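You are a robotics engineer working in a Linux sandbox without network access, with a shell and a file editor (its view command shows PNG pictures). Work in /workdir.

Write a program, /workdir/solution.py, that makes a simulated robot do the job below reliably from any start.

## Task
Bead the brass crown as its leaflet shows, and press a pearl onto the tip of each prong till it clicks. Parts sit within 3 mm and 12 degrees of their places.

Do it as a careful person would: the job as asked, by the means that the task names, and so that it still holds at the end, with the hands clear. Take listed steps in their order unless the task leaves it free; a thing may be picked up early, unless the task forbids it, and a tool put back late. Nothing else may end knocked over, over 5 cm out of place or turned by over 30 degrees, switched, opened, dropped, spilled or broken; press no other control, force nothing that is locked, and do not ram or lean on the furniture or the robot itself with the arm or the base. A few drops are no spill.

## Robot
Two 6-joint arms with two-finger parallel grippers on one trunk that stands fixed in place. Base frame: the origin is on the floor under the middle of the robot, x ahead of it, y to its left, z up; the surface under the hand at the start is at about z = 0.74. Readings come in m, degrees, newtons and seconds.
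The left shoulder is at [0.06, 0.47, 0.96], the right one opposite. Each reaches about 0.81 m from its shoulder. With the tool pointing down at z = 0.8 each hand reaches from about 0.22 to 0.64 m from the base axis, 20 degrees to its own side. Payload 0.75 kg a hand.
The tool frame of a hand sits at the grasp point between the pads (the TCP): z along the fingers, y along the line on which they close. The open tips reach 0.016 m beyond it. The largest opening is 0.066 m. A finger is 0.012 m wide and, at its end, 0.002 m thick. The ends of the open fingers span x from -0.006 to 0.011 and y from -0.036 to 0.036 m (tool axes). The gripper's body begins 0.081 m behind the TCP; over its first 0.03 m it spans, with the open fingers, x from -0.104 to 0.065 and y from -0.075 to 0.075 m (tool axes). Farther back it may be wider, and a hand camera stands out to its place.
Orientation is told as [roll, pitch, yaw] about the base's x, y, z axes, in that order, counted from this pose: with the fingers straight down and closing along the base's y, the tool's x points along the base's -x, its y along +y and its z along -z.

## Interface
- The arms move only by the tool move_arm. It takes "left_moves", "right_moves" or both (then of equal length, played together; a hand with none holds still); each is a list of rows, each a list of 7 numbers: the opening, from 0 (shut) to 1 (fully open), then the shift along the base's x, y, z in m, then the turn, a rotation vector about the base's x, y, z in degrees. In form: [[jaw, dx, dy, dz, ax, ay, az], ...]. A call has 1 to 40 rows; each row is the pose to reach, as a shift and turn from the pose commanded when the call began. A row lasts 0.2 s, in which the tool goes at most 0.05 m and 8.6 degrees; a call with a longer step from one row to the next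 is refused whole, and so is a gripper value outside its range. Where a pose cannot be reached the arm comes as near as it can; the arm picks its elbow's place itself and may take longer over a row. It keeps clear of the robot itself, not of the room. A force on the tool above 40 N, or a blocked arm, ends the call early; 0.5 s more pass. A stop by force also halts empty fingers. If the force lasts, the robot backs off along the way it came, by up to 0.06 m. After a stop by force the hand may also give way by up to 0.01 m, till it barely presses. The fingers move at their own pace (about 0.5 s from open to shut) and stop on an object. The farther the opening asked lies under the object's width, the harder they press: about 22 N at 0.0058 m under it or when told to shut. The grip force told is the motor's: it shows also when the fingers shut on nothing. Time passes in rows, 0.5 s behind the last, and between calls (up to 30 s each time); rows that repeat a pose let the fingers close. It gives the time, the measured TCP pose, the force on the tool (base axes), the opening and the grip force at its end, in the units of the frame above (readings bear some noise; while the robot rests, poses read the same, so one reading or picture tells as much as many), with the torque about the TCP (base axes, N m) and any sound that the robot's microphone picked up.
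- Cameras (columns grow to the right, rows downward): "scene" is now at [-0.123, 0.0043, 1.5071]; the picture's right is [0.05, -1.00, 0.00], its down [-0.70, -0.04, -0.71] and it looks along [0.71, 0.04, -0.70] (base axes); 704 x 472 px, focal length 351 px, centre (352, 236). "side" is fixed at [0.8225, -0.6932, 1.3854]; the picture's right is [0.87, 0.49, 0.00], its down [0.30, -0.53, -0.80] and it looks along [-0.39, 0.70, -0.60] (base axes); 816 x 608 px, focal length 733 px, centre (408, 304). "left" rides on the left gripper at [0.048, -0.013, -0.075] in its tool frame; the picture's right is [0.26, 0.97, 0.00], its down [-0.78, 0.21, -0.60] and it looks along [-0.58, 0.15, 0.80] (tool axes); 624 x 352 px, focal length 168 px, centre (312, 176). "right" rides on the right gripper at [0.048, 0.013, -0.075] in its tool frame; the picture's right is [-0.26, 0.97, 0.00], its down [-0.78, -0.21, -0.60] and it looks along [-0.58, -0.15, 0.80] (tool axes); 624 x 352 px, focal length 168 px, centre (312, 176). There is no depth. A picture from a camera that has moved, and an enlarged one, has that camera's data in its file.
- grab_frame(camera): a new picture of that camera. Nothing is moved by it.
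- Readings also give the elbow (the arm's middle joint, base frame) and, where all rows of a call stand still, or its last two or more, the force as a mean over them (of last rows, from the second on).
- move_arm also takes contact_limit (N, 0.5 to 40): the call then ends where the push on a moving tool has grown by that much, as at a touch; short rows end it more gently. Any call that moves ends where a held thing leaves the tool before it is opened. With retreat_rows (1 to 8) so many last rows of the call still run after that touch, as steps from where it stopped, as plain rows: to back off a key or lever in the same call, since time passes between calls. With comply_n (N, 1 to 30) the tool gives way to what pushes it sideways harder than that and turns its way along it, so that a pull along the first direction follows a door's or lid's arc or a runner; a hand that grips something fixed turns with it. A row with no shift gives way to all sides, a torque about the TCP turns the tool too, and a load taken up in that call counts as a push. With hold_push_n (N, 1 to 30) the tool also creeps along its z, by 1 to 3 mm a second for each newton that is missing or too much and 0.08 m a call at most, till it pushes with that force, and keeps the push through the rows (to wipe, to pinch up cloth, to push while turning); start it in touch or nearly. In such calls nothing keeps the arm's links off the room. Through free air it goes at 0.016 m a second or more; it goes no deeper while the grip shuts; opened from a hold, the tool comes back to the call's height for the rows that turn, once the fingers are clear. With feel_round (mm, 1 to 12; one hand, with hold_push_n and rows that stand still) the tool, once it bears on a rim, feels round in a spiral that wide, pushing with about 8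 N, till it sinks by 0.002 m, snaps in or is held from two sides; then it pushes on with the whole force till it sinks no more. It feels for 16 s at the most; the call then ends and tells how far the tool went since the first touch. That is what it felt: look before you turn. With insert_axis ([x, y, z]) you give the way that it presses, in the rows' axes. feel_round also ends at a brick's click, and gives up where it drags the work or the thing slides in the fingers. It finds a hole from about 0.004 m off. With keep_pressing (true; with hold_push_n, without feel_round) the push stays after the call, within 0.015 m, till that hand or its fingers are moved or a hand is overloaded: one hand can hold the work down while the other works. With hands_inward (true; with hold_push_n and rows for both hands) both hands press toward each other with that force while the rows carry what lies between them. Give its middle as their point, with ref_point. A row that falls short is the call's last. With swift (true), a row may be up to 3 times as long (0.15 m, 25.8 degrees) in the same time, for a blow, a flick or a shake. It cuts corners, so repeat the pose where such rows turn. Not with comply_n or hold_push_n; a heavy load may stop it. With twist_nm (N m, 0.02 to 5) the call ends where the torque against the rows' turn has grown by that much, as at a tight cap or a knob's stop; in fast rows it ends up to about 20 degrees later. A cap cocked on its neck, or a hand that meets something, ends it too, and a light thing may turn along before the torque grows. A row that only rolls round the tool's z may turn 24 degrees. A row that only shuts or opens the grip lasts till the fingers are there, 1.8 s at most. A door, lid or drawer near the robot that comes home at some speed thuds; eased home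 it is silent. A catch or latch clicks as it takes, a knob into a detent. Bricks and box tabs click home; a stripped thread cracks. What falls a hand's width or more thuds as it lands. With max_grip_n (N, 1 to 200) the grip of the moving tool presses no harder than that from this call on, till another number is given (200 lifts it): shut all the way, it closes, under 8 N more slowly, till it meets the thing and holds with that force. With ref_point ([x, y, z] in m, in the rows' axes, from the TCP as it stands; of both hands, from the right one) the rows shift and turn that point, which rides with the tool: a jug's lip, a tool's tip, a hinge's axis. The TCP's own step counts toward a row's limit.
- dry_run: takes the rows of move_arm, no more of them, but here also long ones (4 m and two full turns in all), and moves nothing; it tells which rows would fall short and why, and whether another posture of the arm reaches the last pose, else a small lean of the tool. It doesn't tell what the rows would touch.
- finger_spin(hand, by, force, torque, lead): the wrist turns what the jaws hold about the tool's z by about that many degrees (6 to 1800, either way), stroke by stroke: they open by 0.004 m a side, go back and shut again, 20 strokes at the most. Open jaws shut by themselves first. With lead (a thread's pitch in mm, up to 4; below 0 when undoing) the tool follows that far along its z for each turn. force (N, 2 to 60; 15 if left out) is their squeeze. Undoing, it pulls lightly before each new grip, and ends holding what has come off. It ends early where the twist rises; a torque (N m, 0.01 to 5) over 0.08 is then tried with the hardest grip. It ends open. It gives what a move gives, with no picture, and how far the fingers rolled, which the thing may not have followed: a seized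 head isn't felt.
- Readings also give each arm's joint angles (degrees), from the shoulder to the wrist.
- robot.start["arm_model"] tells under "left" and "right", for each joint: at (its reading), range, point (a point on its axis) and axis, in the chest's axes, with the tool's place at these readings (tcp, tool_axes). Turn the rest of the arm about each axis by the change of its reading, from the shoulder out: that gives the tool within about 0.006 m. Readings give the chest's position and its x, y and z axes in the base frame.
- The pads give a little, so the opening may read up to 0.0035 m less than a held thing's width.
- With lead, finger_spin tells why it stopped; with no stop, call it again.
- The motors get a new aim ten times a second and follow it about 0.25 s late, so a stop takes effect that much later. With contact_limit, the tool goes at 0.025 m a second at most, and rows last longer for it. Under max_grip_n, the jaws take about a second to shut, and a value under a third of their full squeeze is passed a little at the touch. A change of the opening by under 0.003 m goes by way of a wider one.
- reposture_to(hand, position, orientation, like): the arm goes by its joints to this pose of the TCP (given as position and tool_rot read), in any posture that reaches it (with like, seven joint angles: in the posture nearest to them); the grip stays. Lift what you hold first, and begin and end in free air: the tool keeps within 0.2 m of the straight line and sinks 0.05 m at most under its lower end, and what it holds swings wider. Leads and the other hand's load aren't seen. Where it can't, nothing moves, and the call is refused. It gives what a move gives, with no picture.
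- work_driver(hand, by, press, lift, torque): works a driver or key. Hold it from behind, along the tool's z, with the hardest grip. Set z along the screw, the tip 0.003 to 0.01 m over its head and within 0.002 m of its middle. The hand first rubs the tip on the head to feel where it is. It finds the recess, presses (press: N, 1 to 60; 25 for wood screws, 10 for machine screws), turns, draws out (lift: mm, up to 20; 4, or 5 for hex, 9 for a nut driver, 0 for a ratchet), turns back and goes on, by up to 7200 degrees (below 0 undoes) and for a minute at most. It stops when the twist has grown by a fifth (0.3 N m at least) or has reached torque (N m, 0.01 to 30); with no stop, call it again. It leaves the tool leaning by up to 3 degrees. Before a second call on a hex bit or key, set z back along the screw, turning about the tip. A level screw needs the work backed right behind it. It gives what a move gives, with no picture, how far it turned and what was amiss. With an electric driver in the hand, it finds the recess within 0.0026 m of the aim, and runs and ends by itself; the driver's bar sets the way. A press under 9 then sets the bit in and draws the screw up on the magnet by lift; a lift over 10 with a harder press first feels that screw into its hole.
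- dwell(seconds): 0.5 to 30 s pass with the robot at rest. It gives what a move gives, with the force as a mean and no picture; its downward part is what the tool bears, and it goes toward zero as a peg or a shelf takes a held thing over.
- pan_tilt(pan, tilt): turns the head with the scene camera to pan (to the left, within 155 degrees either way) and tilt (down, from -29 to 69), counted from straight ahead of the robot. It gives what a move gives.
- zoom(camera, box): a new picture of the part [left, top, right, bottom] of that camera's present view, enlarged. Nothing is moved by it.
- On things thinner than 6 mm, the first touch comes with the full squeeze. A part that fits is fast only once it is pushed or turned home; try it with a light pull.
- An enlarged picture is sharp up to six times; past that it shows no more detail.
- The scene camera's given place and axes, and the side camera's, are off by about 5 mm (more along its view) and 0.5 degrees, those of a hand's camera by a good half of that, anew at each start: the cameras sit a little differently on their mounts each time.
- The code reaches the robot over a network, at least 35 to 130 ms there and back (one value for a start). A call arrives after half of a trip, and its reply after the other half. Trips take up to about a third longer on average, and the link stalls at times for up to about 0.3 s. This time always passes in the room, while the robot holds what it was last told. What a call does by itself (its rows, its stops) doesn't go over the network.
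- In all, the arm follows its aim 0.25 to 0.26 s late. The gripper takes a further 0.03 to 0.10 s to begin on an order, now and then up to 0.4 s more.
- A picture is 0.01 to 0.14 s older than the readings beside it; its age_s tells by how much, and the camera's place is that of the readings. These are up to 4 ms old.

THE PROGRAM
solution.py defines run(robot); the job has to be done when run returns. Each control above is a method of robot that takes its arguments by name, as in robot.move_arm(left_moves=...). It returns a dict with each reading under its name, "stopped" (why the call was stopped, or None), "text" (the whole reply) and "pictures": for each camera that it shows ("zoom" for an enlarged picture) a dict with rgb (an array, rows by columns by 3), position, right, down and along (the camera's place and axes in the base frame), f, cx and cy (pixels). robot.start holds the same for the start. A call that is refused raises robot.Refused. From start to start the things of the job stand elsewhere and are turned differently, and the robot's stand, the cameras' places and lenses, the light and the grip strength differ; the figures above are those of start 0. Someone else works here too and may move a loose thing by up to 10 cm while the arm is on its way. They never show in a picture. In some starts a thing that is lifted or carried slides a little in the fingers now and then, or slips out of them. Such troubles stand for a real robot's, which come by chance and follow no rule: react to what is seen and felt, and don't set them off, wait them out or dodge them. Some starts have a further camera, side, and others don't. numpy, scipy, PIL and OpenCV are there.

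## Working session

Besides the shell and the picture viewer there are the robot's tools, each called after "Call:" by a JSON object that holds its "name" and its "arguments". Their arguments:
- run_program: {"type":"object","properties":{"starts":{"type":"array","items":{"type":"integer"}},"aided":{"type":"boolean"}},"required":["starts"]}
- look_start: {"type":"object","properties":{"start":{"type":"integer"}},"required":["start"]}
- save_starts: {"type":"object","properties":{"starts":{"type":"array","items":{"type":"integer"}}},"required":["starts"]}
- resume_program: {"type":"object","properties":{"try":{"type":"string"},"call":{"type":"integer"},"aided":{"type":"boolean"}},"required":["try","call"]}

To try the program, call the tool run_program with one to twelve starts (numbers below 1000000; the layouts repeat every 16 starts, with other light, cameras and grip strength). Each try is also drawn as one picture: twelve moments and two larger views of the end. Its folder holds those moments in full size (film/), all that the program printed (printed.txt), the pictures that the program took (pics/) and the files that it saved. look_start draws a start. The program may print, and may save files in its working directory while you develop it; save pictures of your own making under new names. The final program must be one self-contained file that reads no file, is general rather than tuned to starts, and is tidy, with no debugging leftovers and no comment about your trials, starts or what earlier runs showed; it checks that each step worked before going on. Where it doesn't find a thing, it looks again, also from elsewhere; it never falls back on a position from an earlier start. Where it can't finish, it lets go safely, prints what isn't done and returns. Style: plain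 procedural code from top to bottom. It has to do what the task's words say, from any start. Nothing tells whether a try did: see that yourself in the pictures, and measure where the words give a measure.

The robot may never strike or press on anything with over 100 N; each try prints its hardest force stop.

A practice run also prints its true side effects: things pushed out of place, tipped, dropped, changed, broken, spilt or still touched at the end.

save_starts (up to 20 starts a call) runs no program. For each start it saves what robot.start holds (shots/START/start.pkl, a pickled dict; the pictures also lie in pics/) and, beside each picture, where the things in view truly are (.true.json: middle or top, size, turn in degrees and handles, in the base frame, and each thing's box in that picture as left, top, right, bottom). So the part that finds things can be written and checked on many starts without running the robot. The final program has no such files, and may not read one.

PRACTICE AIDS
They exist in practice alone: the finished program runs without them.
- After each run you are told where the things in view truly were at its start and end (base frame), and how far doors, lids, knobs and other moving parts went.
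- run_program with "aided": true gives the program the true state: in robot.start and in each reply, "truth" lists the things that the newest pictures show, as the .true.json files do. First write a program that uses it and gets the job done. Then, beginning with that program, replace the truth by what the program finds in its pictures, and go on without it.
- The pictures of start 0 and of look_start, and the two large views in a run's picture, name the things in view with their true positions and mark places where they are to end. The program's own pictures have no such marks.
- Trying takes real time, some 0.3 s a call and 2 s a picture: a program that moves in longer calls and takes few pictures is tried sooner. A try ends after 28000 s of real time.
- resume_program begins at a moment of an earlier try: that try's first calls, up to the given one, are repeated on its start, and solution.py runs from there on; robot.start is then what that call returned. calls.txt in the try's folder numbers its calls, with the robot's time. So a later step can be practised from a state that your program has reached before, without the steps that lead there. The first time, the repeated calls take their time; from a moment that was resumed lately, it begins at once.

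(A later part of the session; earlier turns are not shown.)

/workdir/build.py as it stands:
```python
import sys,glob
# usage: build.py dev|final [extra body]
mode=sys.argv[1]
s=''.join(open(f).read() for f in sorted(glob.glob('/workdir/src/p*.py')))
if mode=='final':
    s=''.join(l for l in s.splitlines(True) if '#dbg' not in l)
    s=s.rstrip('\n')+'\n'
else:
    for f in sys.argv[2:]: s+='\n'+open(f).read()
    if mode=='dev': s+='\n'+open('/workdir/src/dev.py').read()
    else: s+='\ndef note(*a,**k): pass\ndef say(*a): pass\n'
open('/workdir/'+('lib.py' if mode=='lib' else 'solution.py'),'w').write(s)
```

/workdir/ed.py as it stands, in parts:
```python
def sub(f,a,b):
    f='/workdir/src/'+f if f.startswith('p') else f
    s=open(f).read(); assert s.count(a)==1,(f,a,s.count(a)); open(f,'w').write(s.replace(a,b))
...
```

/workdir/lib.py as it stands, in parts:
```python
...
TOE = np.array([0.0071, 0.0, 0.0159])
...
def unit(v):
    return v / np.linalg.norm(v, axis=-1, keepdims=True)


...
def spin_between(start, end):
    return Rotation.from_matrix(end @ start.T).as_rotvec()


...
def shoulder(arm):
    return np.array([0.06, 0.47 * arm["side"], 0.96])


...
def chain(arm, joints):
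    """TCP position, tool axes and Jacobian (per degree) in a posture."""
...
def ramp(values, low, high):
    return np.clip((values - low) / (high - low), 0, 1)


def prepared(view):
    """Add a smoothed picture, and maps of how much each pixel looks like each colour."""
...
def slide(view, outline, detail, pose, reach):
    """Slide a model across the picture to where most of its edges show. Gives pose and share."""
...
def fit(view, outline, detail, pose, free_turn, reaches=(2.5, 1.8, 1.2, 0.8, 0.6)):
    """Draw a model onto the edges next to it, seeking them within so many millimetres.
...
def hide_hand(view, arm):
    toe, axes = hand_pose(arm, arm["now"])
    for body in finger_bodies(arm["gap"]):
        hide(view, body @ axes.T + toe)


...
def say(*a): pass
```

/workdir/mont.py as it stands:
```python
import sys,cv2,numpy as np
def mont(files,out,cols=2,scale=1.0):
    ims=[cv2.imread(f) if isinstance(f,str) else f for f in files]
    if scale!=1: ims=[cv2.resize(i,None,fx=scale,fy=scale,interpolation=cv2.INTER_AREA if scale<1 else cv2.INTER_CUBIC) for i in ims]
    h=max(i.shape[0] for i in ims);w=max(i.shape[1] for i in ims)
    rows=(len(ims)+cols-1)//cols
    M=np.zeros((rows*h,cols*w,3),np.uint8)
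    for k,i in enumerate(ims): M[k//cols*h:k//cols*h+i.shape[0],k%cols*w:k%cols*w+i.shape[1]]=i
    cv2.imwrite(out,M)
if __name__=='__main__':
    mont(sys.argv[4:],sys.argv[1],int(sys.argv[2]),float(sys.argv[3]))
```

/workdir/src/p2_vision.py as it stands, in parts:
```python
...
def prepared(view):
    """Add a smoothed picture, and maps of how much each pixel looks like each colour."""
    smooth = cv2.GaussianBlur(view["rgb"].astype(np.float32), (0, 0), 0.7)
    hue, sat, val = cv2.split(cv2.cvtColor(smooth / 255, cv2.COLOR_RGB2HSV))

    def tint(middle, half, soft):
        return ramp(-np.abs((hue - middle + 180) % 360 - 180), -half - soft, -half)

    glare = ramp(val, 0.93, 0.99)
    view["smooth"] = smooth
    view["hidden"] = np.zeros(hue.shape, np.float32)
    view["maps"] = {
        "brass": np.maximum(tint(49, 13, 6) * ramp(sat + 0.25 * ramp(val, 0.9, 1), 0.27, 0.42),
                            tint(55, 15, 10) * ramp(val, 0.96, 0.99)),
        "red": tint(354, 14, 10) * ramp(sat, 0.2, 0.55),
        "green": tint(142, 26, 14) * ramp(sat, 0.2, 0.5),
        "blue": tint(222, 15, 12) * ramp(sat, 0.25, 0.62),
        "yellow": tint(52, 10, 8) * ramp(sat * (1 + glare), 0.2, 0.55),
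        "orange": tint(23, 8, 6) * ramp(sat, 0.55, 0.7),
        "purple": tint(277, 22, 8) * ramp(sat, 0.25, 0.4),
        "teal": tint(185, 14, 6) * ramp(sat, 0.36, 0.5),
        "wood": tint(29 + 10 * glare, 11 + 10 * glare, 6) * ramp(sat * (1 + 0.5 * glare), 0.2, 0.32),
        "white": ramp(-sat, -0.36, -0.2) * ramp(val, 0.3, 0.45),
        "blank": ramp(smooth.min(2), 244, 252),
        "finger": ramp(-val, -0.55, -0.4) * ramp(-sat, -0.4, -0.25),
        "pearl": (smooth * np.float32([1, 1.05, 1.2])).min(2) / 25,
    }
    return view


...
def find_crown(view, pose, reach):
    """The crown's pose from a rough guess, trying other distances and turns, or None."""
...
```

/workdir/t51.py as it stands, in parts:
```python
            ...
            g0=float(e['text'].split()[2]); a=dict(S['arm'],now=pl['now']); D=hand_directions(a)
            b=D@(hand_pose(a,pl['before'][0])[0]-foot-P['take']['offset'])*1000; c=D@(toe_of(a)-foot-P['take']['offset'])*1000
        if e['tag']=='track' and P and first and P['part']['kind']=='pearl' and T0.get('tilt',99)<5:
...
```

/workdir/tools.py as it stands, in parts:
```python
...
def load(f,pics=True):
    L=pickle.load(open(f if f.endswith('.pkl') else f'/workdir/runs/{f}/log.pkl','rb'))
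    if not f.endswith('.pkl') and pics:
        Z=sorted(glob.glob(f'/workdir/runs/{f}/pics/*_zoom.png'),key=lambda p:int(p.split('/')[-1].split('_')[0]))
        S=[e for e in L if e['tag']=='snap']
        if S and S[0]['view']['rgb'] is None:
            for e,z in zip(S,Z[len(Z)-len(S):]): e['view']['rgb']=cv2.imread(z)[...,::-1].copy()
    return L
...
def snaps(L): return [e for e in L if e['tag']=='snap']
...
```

```bash
cd /workdir && sed -i "s/P\['take'\]\['offset'\]/P['take'].get('offset',0)/g" t51.py && python3 t51.py 0 2>&1 | tail -20
```

```text
066_213:348 T38 t35 pad 2.6,2.9 g14.4>13.5 before 0.2,0.0,0.1 after 0.1,2.4,0.1
066_236:293 T38 t25 pad 3.5,2.9 g13.9>13.4 before -0.7,0.1,0.6 after -0.2,-0.1,1.1
066_213:454 T38 t24 pad 2.6,4.0 g13.5>13.5 before 0.7,-0.2,-0.2 after 0.9,-0.1,0.1
066_240:585 T38 t9 pad 5.4,6.4 g13.7>13.7 before 0.5,-0.2,-0.0 after 1.4,-1.3,0.4
016_18:396 T38 t9 pad 1.6,2.9 g14.2>14.2 before 0.2,-0.4,2.3 after 0.3,-0.6,2.3
016_28:283 T38 t8 pad 3.1,3.1 g13.9>13.9 before -0.4,0.8,2.1 after -0.5,0.4,2.1
016_27:373 T38 t7 pad 2.3,4.3 g13.6>13.6 before 1.2,0.9,2.7 after 1.1,0.6,2.6
016_23:474 T42 t7 pad 2.6,3.0 g13.6>13.7 before -0.6,0.1,2.4 after 0.5,0.3,4.2
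066_248:363 T38 t6 pad 4.3,5.2 g14.3>13.9 before 0.4,-0.2,-0.3 after 0.9,1.2,0.1
016_23:506 T34 t5 pad 4.6,3.5 g14.2>14.2 before -1.7,0.2,1.1 after -1.7,0.1,1.0
066_236:477 T38 t4 pad 5.0,4.9 g13.9>13.9 before 0.1,0.1,0.1 after 0.2,-1.4,0.1
016_20:470 T38 t4 pad 4.1,2.9 g14.0>14.0 before -1.3,0.3,0.9 after -1.6,0.2,0.9
016_18:348 T38 t4 pad 3.1,4.4 g14.1>14.1 before 0.1,-0.5,1.2 after 0.3,-0.2,1.3
066_266:466 T38 t3 pad 3.7,3.8 g14.0>14.0 before 0.4,0.3,0.2 after 0.2,0.5,0.3
066_248:343 T38 t3 pad 4.2,4.0 g14.1>14.1 before 0.7,-0.4,0.8 after 0.3,-0.2,0.7
016_24:372 T38 t3 pad 3.2,3.2 g14.4>14.4 before -0.7,0.3,2.1 after -0.4,0.6,2.3
133 3:3.3,3.9 2:4.3,4.5 2:4.1,3.6 2:4.5,3.9 2:3.8,4.8 2:4.9,4.7 2:4.8,3.1 2:3.1,4.2 2:4.7,4.5 2:4.0,3.5 2:3.3,3.7 2:3.6,3.3 2:5.1,3.8 2:3.0,4.3 2:4.0,4.1 2:3.0,2.8 2:3.9,3.7 2:4.7,4.3 2:4.8,3.7 2:3.8,3.1 2:3.4,4.7 2:3.0,4.0 2:4.2,2.7 2:3.5,3.3 2:4.4,4.9 1:5.5,4.9 1:4.8,4.4 1:5.4,5.5 1:5.1,5.1 1:5.0,4.0 1:4.2,4.0 1:3.9,4.8 1:4.1,3.9 1:4.3,4.1 1:4.8,3.5 1:4.9,3.4 1:4.4,5.1 1:4.0,4.1 1:4.0,3.4 1:4.0,4.8 1:3.0,4.5 1:4.1,3.9 1:4.5,3.2 1:4.7,4.5 1:4.6,4.7 1:4.2,2.9 1:3.8,4.3 1:5.0,3.6 1:4.3,4.3 1:3.8,4.1 1:4.5,4.7 1:4.2,4.7 1:4.3,4.1 1:3.5,4.2 1:4.1,3.9 1:4.0,3.4 1:3.0,3.5 1:4.4,3.9 1:4.4,4.1 1:3.7,4.4 1:3.1,3.2 1:4.7,5.2 1:4.2,4.3 1:4.1,3.9 1:4.9,4.5 1:3.9,5.1 1:4.0,3.1 1:2.7,3.6 1:2.7,4.1 1:3.0,4.4 1:4.5,2.7 1:4.0,3.6 1:3.6,4.5 1:3.7,4.1 1:4.6,4.1 1:4.2,2.9 1:3.4,3.9 1:5.1,5.0 1:4.1,4.3 1:3.1,4.8 1:4.7,3.5 1:5.2,3.8 1:4.0,4.1 1:4.3,2.5 1:5.0,4.2 1:4.2,3.2 1:3.7,3.1 1:3.4,3.7 1:3.5,4.7 1:3.4,3.5 1:4.0,3.1 1:4.6,4.3 1:3.7,3.9 1:4.4,4.9 1:4.1,4.3 0:4.2,4.7 0:5.3,3.7 0:4.5,4.6 0:3.8,4.3 0:4.7,4.3 0:4.1,4.2 0:3.7,3.9 0:4.4,4.5 0:2.4,3.4 0:3.3,3.6 0:5.6,4.3 0:4.8,4.0 0:5.0,5.1 0:3.9,3.4 0:4.5,3.8 0:3.7,5.1 0:4.6,3.3 0:3.9,3.9 0:3.7,3.9 0:4.7,4.3 0:4.6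,4.5 0:3.7,3.6
```

```bash
cd /workdir && cat > t52.py <<'E'
from tools import *
for d in sorted(glob.glob('runs/065_start26')+glob.glob('runs/066*')):
    L=load(d[5:]); S=snaps(L); o=[]
    for e in S[:2]:
        for mode in (0,1):
            v=prepared(e['view']);arm=e['arm']
            if mode:
                hue, sat, val = cv2.split(cv2.cvtColor(v['smooth'] / 255, cv2.COLOR_RGB2HSV))
                v['maps']['finger']=1.3*ramp(-np.log(val+0.05),0.35,1.5)*ramp(-sat,-0.4,-0.25)
            point, tool, _ = chain(arm, arm["now"])
            pose, _ = slide(v, finger_outline, arm["gap"], (tool, point + tool @ TOE), 0.012)
            pose, good, seen = fit(v, finger_outline, arm["gap"], pose, 0.2, (4, 2.5, 1.5, 1, 0.6, 0.4))
            o.append('%d/%d %.1f,%.1f,%.1f'%(good,seen,*(1000*(tool.T@(pose[1]-point)-TOE))))
    print(d[14:],' | '.join(o))
E
python3 t52.py; python3 - <<'E'
import glob,collections
C=collections.Counter()
for f in glob.glob('/workdir/runs/0[156][067]_*/say.txt'):
    n=0;k=None
    for l in open(f):
        w=l.split()
        if len(w)<2: continue
        if w[1] in('PLAN','SETBACK','survey'):
            if n: C[k=='pearl',n,w[1]=='SETBACK']+=1
            n=0
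            if w[1]=='PLAN': k=w[3]
        if w[1]=='aligned': n+=1
print(sorted(C.items()))
E
```

```text
26 122/127 -4.4,-0.8,2.1 | 122/127 -4.4,-0.8,2.1 | 98/119 5.5,1.4,-4.1 | 100/119 5.5,1.4,-4.1
213 104/125 5.9,0.1,2.4 | 104/125 5.9,0.1,2.4 | 109/121 0.5,0.3,-1.0 | 109/121 0.5,0.3,-1.0
235 103/123 2.9,-0.1,-0.5 | 102/123 2.9,-0.1,-0.5 | 102/125 1.9,0.2,2.5 | 102/125 1.9,0.2,2.5
236 110/122 -3.0,2.0,5.4 | 109/122 -3.0,2.0,5.4 | 111/125 0.6,1.7,2.8 | 111/125 0.6,1.7,2.8
240 115/124 -1.8,-2.5,-1.0 | 118/124 -1.8,-2.5,-1.0 | 108/120 0.3,-1.0,-0.8 | 109/120 0.3,-1.0,-0.8
248 109/123 2.1,1.2,-0.2 | 111/123 2.1,1.2,-0.2 | 112/121 0.1,-1.1,-1.0 | 114/120 0.1,-1.1,-1.0
258 106/123 2.0,0.1,1.3 | 107/123 2.0,0.1,1.3 | 68/121 6.5,1.2,-3.7 | 92/119 6.8,1.6,-4.5
266 100/124 1.8,-0.5,2.1 | 106/124 1.8,-0.5,2.1 | 93/117 4.2,-0.9,-6.1 | 96/117 4.1,-0.9,-6.1
271 97/125 4.7,0.6,-0.1 | 98/125 4.7,0.6,-0.1 | 113/122 0.4,0.1,1.5 | 111/122 0.4,0.1,1.5
[((False, 1, False), 241), ((False, 2, False), 1), ((False, 3, False), 1), ((True, 1, False), 184), ((True, 1, True), 3), ((True, 2, False), 1), ((True, 5, True), 12)]
```

```bash
cd /workdir && python3 - <<'E'
from ed import *
sub('p2_vision.py','"finger": ramp(-val, -0.55, -0.4) * ramp(-sat, -0.4, -0.25),','"finger": 1.3 * ramp(-np.log(val + 0.05), 0.35, 1.5) * ramp(-sat, -0.4, -0.25),')
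E
python3 build.py lib; python3 - <<'E'
from tools import *
import time,lib
lib.note=lambda tag,**k: print('  %.2f %d'%(k['share'],k['seen']),end='')
L=load('066_start258'); S=snaps(L); crown=[e for e in L if e['tag']=='survey'][0]['crown']
for e in S[-3:]:
    v=prepared(e['view']); hide_hand(v,e['arm']); ahead=unit((crown[1]-shoulder(e['arm']))*[1,1,0])
    for s in (0,-0.02,-0.035,0.03):
        t=time.time(); p=find_crown(v,(crown[0],crown[1]+s*ahead),0.03)
        print('',s,None if p is None else ((1000*(p[1]-crown[1])).round(),np.degrees(spin_between(crown[0],p[0])).round(1)),round(time.time()-t,1))
E
```

```text
  0.45 450 0 None 4.0
  0.73 295 -0.02 (array([-19., -21., -15.]), array([-5.3,  1.3,  2.3])) 0.1
  0.72 295 -0.035 (array([-19., -21., -15.]), array([-5.3,  1.3,  2.3])) 0.8
  0.45 486 0.03 None 3.3
  0.45 297 0 None 3.0
  0.72 224 -0.02 (array([-18., -20., -18.]), array([-5.4,  1.2,  2. ])) 0.2
  0.70 223 -0.035 (array([-18., -20., -18.]), array([-5.3,  1.1,  2. ])) 0.5
  0.45 423 0.03 None 3.0
  0.45 484 0 None 3.1
  0.77 337 -0.02 (array([-19., -21., -13.]), array([-5.2,  1.4,  2.3])) 0.1
  0.77 337 -0.035 (array([-19., -21., -13.]), array([-5.2,  1.4,  2.3])) 0.8
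  0.45 486 0.03 None 3.4
```

```bash
cd /workdir && ls && wc -l src/*.py && cat src/p0_head.py src/p1_arm.py
```

```text
a.txt
an1.py
an10.py
an11.py
an12.py
an13.py
an14.py
an2.py
an3.py
an4.py
an5.py
an6.py
an7.py
an8.py
an9.py
b.txt
ba2.pkl
band.pkl
body.py
build.py
cells0.pkl
cells1.pkl
close.pkl
ed.py
exp.py
expA.py
expB.py
expC.py
expD.py
expE.py
expF.py
expG.py
expH.py
expI.py
expJ.py
expK.py
expL.py
expM.py
expN.py
expO.py
expP.py
expQ.py
expR.py
expS.py
expT.py
expU.py
expcommon.py
kin.py
lib.py
light.pkl
mont.py
pics
plot.py
pnp.pkl
runs
shots
show.sh
slides.pkl
sol_safe.py
solution.py
src
src_v1
src_v2
src_v3
src_v4
src_v5
src_v6
st.py
start0
sv.pkl
t1.py
t10.py
t11.py
t12.py
t13.py
t14.py
t14a.txt
t14b.txt
t15.py
t16.py
t17.py
t18.py
t19.py
t2.py
t20.py
t21.py
t22.py
t23.py
t24.py
t25.py
t26.py
t27.py
t28.py
t29.py
t3.py
t30.py
t31.py
t32.py
t33.py
t34.py
t35.py
t36.py
t37.py
t38.py
t39.py
t4.py
t40.py
t41.py
t42.py
t43.py
t44.py
t45.py
t46.py
t47.py
t48.py
t49.py
t5.py
t50.py
t51.py
t52.py
t6.py
t7.py
t8.py
t9.py
tools.py
vis0.py
   31 src/dev.py
   81 src/p0_head.py
  280 src/p1_arm.py
  354 src/p2_vision.py
   81 src/p3_setup.py
  230 src/p4_survey.py
  229 src/p5_plan.py
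  427 src/p6_job.py
 1713 total
"""Thread the crown's beads onto its prongs and press a pearl onto each tip.

Lengths are in metres and joint angles in degrees. A hand's "toe" is the point midway between
the lowest corners of its two fingertips.
"""
import itertools

import cv2
import numpy as np
from scipy.spatial.transform import Rotation

UP = np.array([0.0, 0.0, 1.0])
TABLE = 0.74
NO_WAY = {"cost": np.inf}

# The leaflet's steps: what goes onto which prong, counted from the robot's left
STEPS = (
    dict(enumerate(("blue", "green", "red", "green", "red", "green", "blue"))),
    {3: "red"},
    {3: "yellow"},
    dict.fromkeys(range(7), "pearl"),
)

# The arms and grippers
SIDES = {"left": 1, "right": -1}
TOOL_DOWN = np.diag([-1.0, 1.0, -1.0])
WRIST_TO_TOOL = np.array([[0.0, 0.0, 1.0], [0.0, 1.0, 0.0], [-1.0, 0.0, 0.0]])
JOINT_AXES = (2, 1, 1, 0, 1, 0)
LINKS = np.array([[0, 0, 0], [0.05955, 0, 0.3], [0.3, 0, 0], [0, 0, 0], [0, 0, 0], [0.19974, 0, 0]])
JOINT_LOW = np.array([-170, -100, 6, -170, -100, -170])
JOINT_HIGH = np.array([170, 67, 174, 170, 120, 170])
STIFFNESS = np.array([43, 265, 227, 10.4, 37, 10.4])
STOP_SCATTER = np.array([0.08, 0.08, 0.15, 0.2, 0.13])
LEAST_STEP = np.array([0.2, 0.2, 0.4, 0.25, 0.15])
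FULL_GAP = 0.066
TOE = np.array([0.0071, 0.0, 0.0159])
FINGER = np.array([[-0.2, 1.5, 0.4], [0, 0, 0], [-9.8, 0, 0], [8.2, 18.4, -39.6], [-28.5, 5.3, -40],
                   [12, 5.3, -40]]) / 1000
FINGER_EDGES = (((0, 0.012, 0.014), (0, 0.0053, 0.008)), ((0, 0.0082, 0.01), (0.0016, 0.0184, 0.028)),
                ((-0.0098, -0.0285, -0.035), (0.0015, 0.0065, 0.01)))
BODY_EDGES = ((0.02, 0.075, -0.091), (0.02, 0.075, -0.12), (-0.04, 0.075, -0.091), (0.04, 0.03, -0.087),
              (0.058, 0.03, -0.087), (0.058, 0.03, -0.115), (-0.111, 0.03, -0.09))
CROWN_TILTS = (34, 38, 42, 46)
TABLE_TILTS = (4, 10, 16, 22, 28, 34, 40, 46)
LIGHT_GRIP, FULL_GRIP = 14, 200

# The crown, in its own axes: x away from the tall prong, z up from the tops of the cups
CUP_HEIGHT = 0.042
RING = 0.076
PRONG_ANGLES = np.radians(180 + 27 * np.arange(-3, 4))
CUPS = RING * np.c_[np.cos(PRONG_ANGLES), np.sin(PRONG_ANGLES), np.zeros(7)]
PRONG_LENGTHS = np.array([23, 23, 27, 53, 27, 23, 23]) / 1000
LAST_SLIDE = 0.005
STAND_RADIUS, STAND_HEIGHT = 0.097, 0.024

# The trays, in their own axes, and the millimetre grid on which the table is mapped
TRAY_HALF = np.array([0.08, 0.1, 0])
TRAY_FLOOR, TRAY_RIM = 0.006, 0.012
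TRAY_PINS = {
    "left": [(x, y, 0) for x in (-0.045, 0, 0.045) for y in (-0.0675, -0.0225, 0.0225, 0.0675)],
    "right": [(0.025 if k % 2 == 0 else -0.025, 0.0225 * k, 0) for k in range(-3, 4)],
}
GRID_X, GRID_Y = np.arange(0.4, 0.8, 0.001), np.arange(-0.6, 0.6, 0.001)

# The parts: their radius at heights above their underside, in millimetres
ROUND_BEAD = ([0, 0.3, 0.9, 1.85, 3.1, 4.6, 6.15, 7.7, 9.25, 10.8, 12.3, 13.55, 14.5, 15.1, 15.4],
              [2.8, 4.06, 5.56, 6.57, 7.19, 7.61, 7.83, 7.88, 7.83, 7.61, 7.19, 6.57, 5.56, 4.06, 2.8])
BIG_BEAD = ([0, 0.39, 1.17, 2.33, 3.9, 5.88, 7.8, 9.73, 11.66, 13.58, 15.56, 17.13, 18.29, 19.07, 19.46],
            [3.79, 5.04, 6.59, 7.77, 8.57, 9.09, 9.33, 9.38, 9.33, 9.09, 8.57, 7.77, 6.59, 5.04, 3.79])
PROFILES = {
    "blue": ROUND_BEAD,
    "green": ROUND_BEAD,
    "purple": ROUND_BEAD,
    "red": BIG_BEAD,
    "orange": BIG_BEAD,
    "yellow": ([0, 0.22, 0.67, 1.35, 2.25, 3.37, 4.5, 5.6, 6.7, 7.83, 8.95, 9.85, 10.53, 10.98, 11.2],
               [4.3, 5.1, 6.12, 7.0, 7.68, 8.16, 8.38, 8.42, 8.38, 8.16, 7.68, 7.0, 6.12, 5.1, 4.3]),
    "pearl": ([0, 0.92, 2.05, 3.35, 4.78, 6.27, 7.76, 9.2, 10.55, 11.72, 12.68, 13.39, 13.83, 13.98],
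              [3.98, 5.14, 6.12, 6.86, 7.31, 7.49, 7.37, 6.96, 6.29, 5.34, 4.21, 2.9, 1.48, 0]),
}

# ---------------------------------------------------------------- geometry

def unit(v):
    return v / np.linalg.norm(v, axis=-1, keepdims=True)


def turn(axis, angle):
    """Rotation by an angle in radians about coordinate axis 0, 1 or 2."""
    i, j = (axis + 1) % 3, (axis + 2) % 3
    matrix = np.eye(3)
    matrix[i, i] = matrix[j, j] = np.cos(angle)
    matrix[j, i] = np.sin(angle)
    matrix[i, j] = -matrix[j, i]
    return matrix


def yaw_of(axes):
    return np.arctan2(axes[1, 0], axes[0, 0])


def spin(vector):
    return Rotation.from_rotvec(vector).as_matrix()


def spin_between(start, end):
    return Rotation.from_matrix(end @ start.T).as_rotvec()


def leaning(heading, tilt):
    """Axes of a hand that points down, leaning by tilt toward a compass heading."""
    return turn(2, np.radians(heading)) @ turn(1, -np.radians(tilt)) @ TOOL_DOWN


def shoulder(arm):
    return np.array([0.06, 0.47 * arm["side"], 0.96])


def bearing(arm, point):
    offset = point - shoulder(arm)
    return np.degrees(np.arctan2(offset[1], offset[0]))


def chain(arm, joints):
    """TCP position, tool axes and Jacobian (per degree) in a posture."""
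    signs = np.where(np.array(JOINT_AXES) == 1, 1, -arm["side"])
    angles = np.radians(signs * joints - [0, 0, 90, 0, 0, 0])
    point, axes, pivots, hinges = shoulder(arm), np.eye(3), [], []
    for axis, sign, angle, link in zip(JOINT_AXES, signs, angles, LINKS):
        pivots.append(point)
        hinges.append(sign * axes[:, axis])
        axes = axes @ turn(axis, angle)
        point = point + axes @ link
    jacobian = np.hstack([np.cross(hinges, point - np.array(pivots)), hinges]).T
    return point, axes @ WRIST_TO_TOOL, np.radians(jacobian)


def hand_pose(arm, joints):
    """Where the toe is, and the hand's axes, after calibration."""
    point, axes, _ = chain(arm, joints)
    return point + axes @ arm["toe"], axes @ arm["twist"]


def posture(arm, toe, axes):
    """Joint angles that give the hand this pose, or None where it is out of reach."""
    tool = axes @ arm["twist"].T
    wrist = toe - tool @ (arm["toe"] + LINKS[5, 0] * UP) - shoulder(arm)
    out, span = np.hypot(*wrist[:2]), np.linalg.norm(wrist)
    upper, fore = np.linalg.norm(LINKS[1]), LINKS[2, 0]
    if not 0.15 < span < upper + fore - 0.008:
        return None
    rise = np.arctan2(wrist[2], out) + np.arccos((upper**2 + span**2 - fore**2) / (2 * upper * span))
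    lift = np.arctan2(LINKS[1, 2], LINKS[1, 0]) - rise
    droop = -np.arctan2(wrist[2] - upper * np.sin(rise), out - upper * np.cos(rise))
    swing = np.arctan2(wrist[1], wrist[0])
    rest = (turn(2, swing) @ turn(1, droop)).T @ tool @ WRIST_TO_TOOL.T
    roll = (np.arctan2(rest[1, 0], -rest[2, 0]) + np.pi / 2) % np.pi - np.pi / 2
    rest = turn(0, -roll) @ rest
    pitch = np.arctan2(-rest[2, 0], rest[0, 0])
    twirl = np.arctan2(-rest[1, 2], rest[1, 1])
    side = arm["side"]
    joints = np.degrees([-side * swing, lift, droop - lift + np.pi / 2, -side * roll, pitch, -side * twirl])
    return joints if np.all((joints > JOINT_LOW) & (joints < JOINT_HIGH)) else None


def posture_near(arm, joints, toe, axes):
    """The posture next to the given one that brings the toe to a point, about in these axes."""
    weights = np.array([1000, 1000, 1000, 60, 60, 60])
    start = joints
    for _ in range(8):
        now, now_axes = hand_pose(arm, joints)
        error = np.r_[toe - now, spin_between(now_axes, axes)] * weights
        rows = np.vstack([chain(arm, joints)[2] * weights[:, None], 0.06 * np.eye(6)])
        joints = joints + np.linalg.lstsq(rows, np.r_[error, 0.06 * (start - joints)], rcond=None)[0]
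    return joints


def toe_of(arm):
    return hand_pose(arm, arm["now"])[0]


def shifted(arm, joints, shift):
    toe, axes = hand_pose(arm, joints)
    return posture_near(arm, joints, toe + shift, axes)


# ---------------------------------------------------------------- moving the soft arms

def read_pose(reply, name):
    axes = Rotation.from_euler("xyz", reply[name + "_tool_rot"], degrees=True).as_matrix()
    return np.array(reply[name + "_position"]), axes @ TOOL_DOWN


def take_readings(cell, reply):
    """Store a reply's readings; the coarse joint angles are sharpened by the finer pose."""
    weights = np.r_[[12000] * 3, [1150] * 3]
    for name, arm in cell["arms"].items():
        if name + "_position" not in reply:
            continue
        joints = np.delete(reply[name + "_joint angles"], 2)
        point, axes = read_pose(reply, name)
        now, now_axes, jacobian = chain(arm, joints)
        error = np.r_[point - now, spin_between(now_axes, axes)] * weights
        rows = np.vstack([jacobian * weights[:, None], 33 * np.eye(6)])
        arm["now"] = joints + np.linalg.lstsq(rows, np.r_[error, np.zeros(6)], rcond=None)[0]
        arm["gap"] = reply[name + "_finger_gap"]
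    cell["heard"] += " " + str(reply.get("heard") or "")
    cell["reply"] = reply  #dbg


def lead(arm, joints, way):
    """How far a command must lie off a posture to bear the weight and beat friction one way."""
    point, _, jacobian = chain(arm, joints)
    far = (np.hypot(*(point - shoulder(arm))[:2]) - 0.35) / 0.33
    sag = -np.degrees(jacobian[2]) * [0, 0, 1.17, 1.5, 1.5, 0] + [0, 0.5 + 0.85 * far, 0, 0, 0, 0]
    band = np.array([0.17, 0.5 + 0.5 * far, 0.4, 0.3, 0.2, 0.25])
    return band * way - sag


def anchor(cell, arm, joints):
    """Go to a posture by the joints, so that the arm's command is known exactly again."""
    aim = joints + lead(arm, joints, 0)
    point, axes, _ = chain(arm, aim)
    angles = Rotation.from_matrix(axes @ TOOL_DOWN).as_euler("xyz", degrees=True)
    try:
        take_readings(cell, cell["robot"].reposture_to(
            hand=arm["name"], position=point.tolist(), orientation=angles.tolist(),
            like=np.insert(aim, 2, 0).tolist()))
        arm["aim"] = aim
    except cell["robot"].Refused:
        say("REFUSED")  #dbg
        arm["aim"] = arm["now"] + lead(arm, arm["now"], 0)


def rows_between(arm, start, end, pace, turning):
    """How many rows lie between two postures, at so many metres and radians to a row."""
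    (a, a_axes, _), (b, b_axes, _) = chain(arm, start), chain(arm, end)
    return max(np.linalg.norm(b - a) / pace, np.linalg.norm(spin_between(a_axes, b_axes)) / turning)


def play(cell, arm, aims, jaw=None):
    """Send joint commands as rows. Tells whether all of them were played."""
    arm["jaw"] = arm["jaw"] if jaw is None else jaw
    aims = [aim for a, b in zip([arm["aim"]] + aims, aims)
            for aim in np.linspace(a, b, int(rows_between(arm, a, b, 0.04, 0.12)) + 2)[1:]]
    for first in range(0, len(aims), 40):
        start, start_axes, _ = chain(arm, arm["aim"])
        rows = []
        for aim in aims[first:first + 40]:
            point, axes, _ = chain(arm, aim)
            rows.append(np.r_[arm["jaw"], point - start, np.degrees(spin_between(start_axes, axes))].tolist())
        before = arm["now"], arm["aim"]  #dbg
        reply = cell["robot"].move_arm(**{arm["name"] + "_moves": rows})
        take_readings(cell, reply)
        arm["aim"] = aim
        note("play", hand=arm["name"], before=before, aims=aims[first:first + 40], now=arm["now"])  #dbg
        if reply["stopped"] or "out of reach" in reply["text"]:
            say("stopped:", reply["stopped"], reply["text"][:300])  #dbg
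            anchor(cell, arm, arm["now"])
            return False
    if abs(arm["now"][3] - arm["aim"][3]) > 2.5 + 25 / max(abs(arm["now"][4]), 2):
        say("wrist drift", arm["now"], arm["aim"])  #dbg
        anchor(cell, arm, arm["now"])
    return True


def stretch(arm, start, end, pace):
    """Postures along a smooth joint move, about one pace of the hand apart."""
    length = max(rows_between(arm, start, end, pace, 0.08), np.abs(end - start).max() / 9, abs(end[0] - start[0]) / 2.4)
    steps = np.linspace(0, 1, int(1.15 * length) + 3)
    steps = np.sin(np.pi / 2 * steps)**2
    path = start + np.outer(steps, end - start)
    # The forearm and the hand don't turn against each other while the wrist is straight.
    bent = np.minimum(np.abs(path[1:, 4]), np.abs(path[:-1, 4])).clip(0.01, 8)**2
    bent = np.r_[0, np.cumsum(bent * np.diff(steps))]
    late = (bent / bent[-1] - steps) * (end[3] - start[3])
    return path + np.outer(late, [0, 0, 0, 1, 0, -1])


def move(cell, arm, goals, jaw=None, pace=0.025):
    """Lead the measured joints through these postures."""
    aims, start = [], arm["now"]
    for goal in goals:
        way = np.sign(goal - start) * (np.abs(goal - start) > 0.02)
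        aims += [joints + lead(arm, joints, way) for joints in stretch(arm, start, goal, pace)]
        start = goal
    return play(cell, arm, aims, jaw)


def glide(cell, arm, shift, pace):
    """Shift the hand along a straight line, one pace to a row."""
    count = int(np.linalg.norm(shift) / pace) + 1
    path = [shifted(arm, arm["now"], shift * min(k / count, 1)) for k in range(count + 2)]
    way = np.sign(path[-1] - path[0]) * (np.abs(path[-1] - path[0]) > 0.02)
    return play(cell, arm, [joints + lead(arm, joints, way) for joints in path])


def sway(cell, arm, pivot, axis, angle, force):
    """Turn the hand about an axis to one side, to the other and back, while it presses down."""
    toe, axes = hand_pose(arm, arm["now"])
    joints, aims = arm["now"], []
    for share in np.sin(np.linspace(0, 2 * np.pi, 25))[1:]:
        turned = spin(np.radians(share * angle) * axis)
        pose = pivot + turned @ (toe - pivot), turned @ axes
        if posture(arm, *pose) is not None:
            step = posture_near(arm, joints, *pose) - joints
            joints = joints + step
            push = np.degrees(np.degrees(chain(arm, joints)[2][2]) * force / STIFFNESS)
            aims.append(joints + lead(arm, joints, np.sign(step) * (np.abs(step) > 0.02)) - push)
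    return play(cell, arm, aims)


def set_jaw(cell, arm, jaw, rows=3):
    """Open or shut the fingers while every joint rests in the middle of its friction."""
    return play(cell, arm, [arm["now"] + lead(arm, arm["now"], 0)] * rows, jaw)


def limit_grip(cell, arm, newtons):
    rows = {arm["name"] + "_moves": [[arm["jaw"], 0, 0, 0, 0, 0, 0]]}
    take_readings(cell, cell["robot"].move_arm(max_grip_n=newtons, **rows))


def nudge(arm, error, measure):
    """The joint step that best removes an error of the toe, given how joints stick and scatter."""
    jacobian = chain(arm, arm["now"])[2][:, :5]
    effect = np.vstack([measure @ jacobian[:3], 14 * jacobian[3:]])
    wanted = np.r_[measure @ error, np.zeros(3)]
    best, best_cost = np.zeros(5), wanted @ wanted
    for used in itertools.product((False, True), repeat=5):
        used = np.array(used)
        if not used.any():
            continue
        step = np.zeros(5)
        step[used] = np.linalg.lstsq(effect[:, used], wanted, rcond=None)[0]
        real = np.sign(step) * np.maximum(np.abs(step), LEAST_STEP)
        cost = np.sum((effect @ real - wanted)**2) + np.sum((effect * STOP_SCATTER * used)**2)
        if cost < best_cost:
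            best, best_cost = step, cost
    if not best.any():
        best = np.linalg.lstsq(effect, wanted, rcond=None)[0]
    return np.r_[best, 0]


def settle(cell, arm, toe, directions, slack, tries=8):
    """Nudge the toe to a point till it is within the slack along each of three directions."""
    measure = directions / np.array(slack)[:, None]
    for attempt in range(tries + 1):
        error = toe - hand_pose(arm, arm["now"])[0]
        note("settle", hand=arm["name"], attempt=attempt, error=directions @ error, slack=slack)  #dbg
        if np.abs(measure @ error).max() <= 1:
            return True
        if attempt == tries or not move(cell, arm, [arm["now"] + nudge(arm, error, measure)]):
            return False


def hand_directions(arm):
    """Rows: level and ahead of the hand, level and along its closing line, and up."""
    across = unit(hand_pose(arm, arm["now"])[1][:, 1] * [1, 1, 0])
    return np.array([np.cross(across, UP), across, UP])
```

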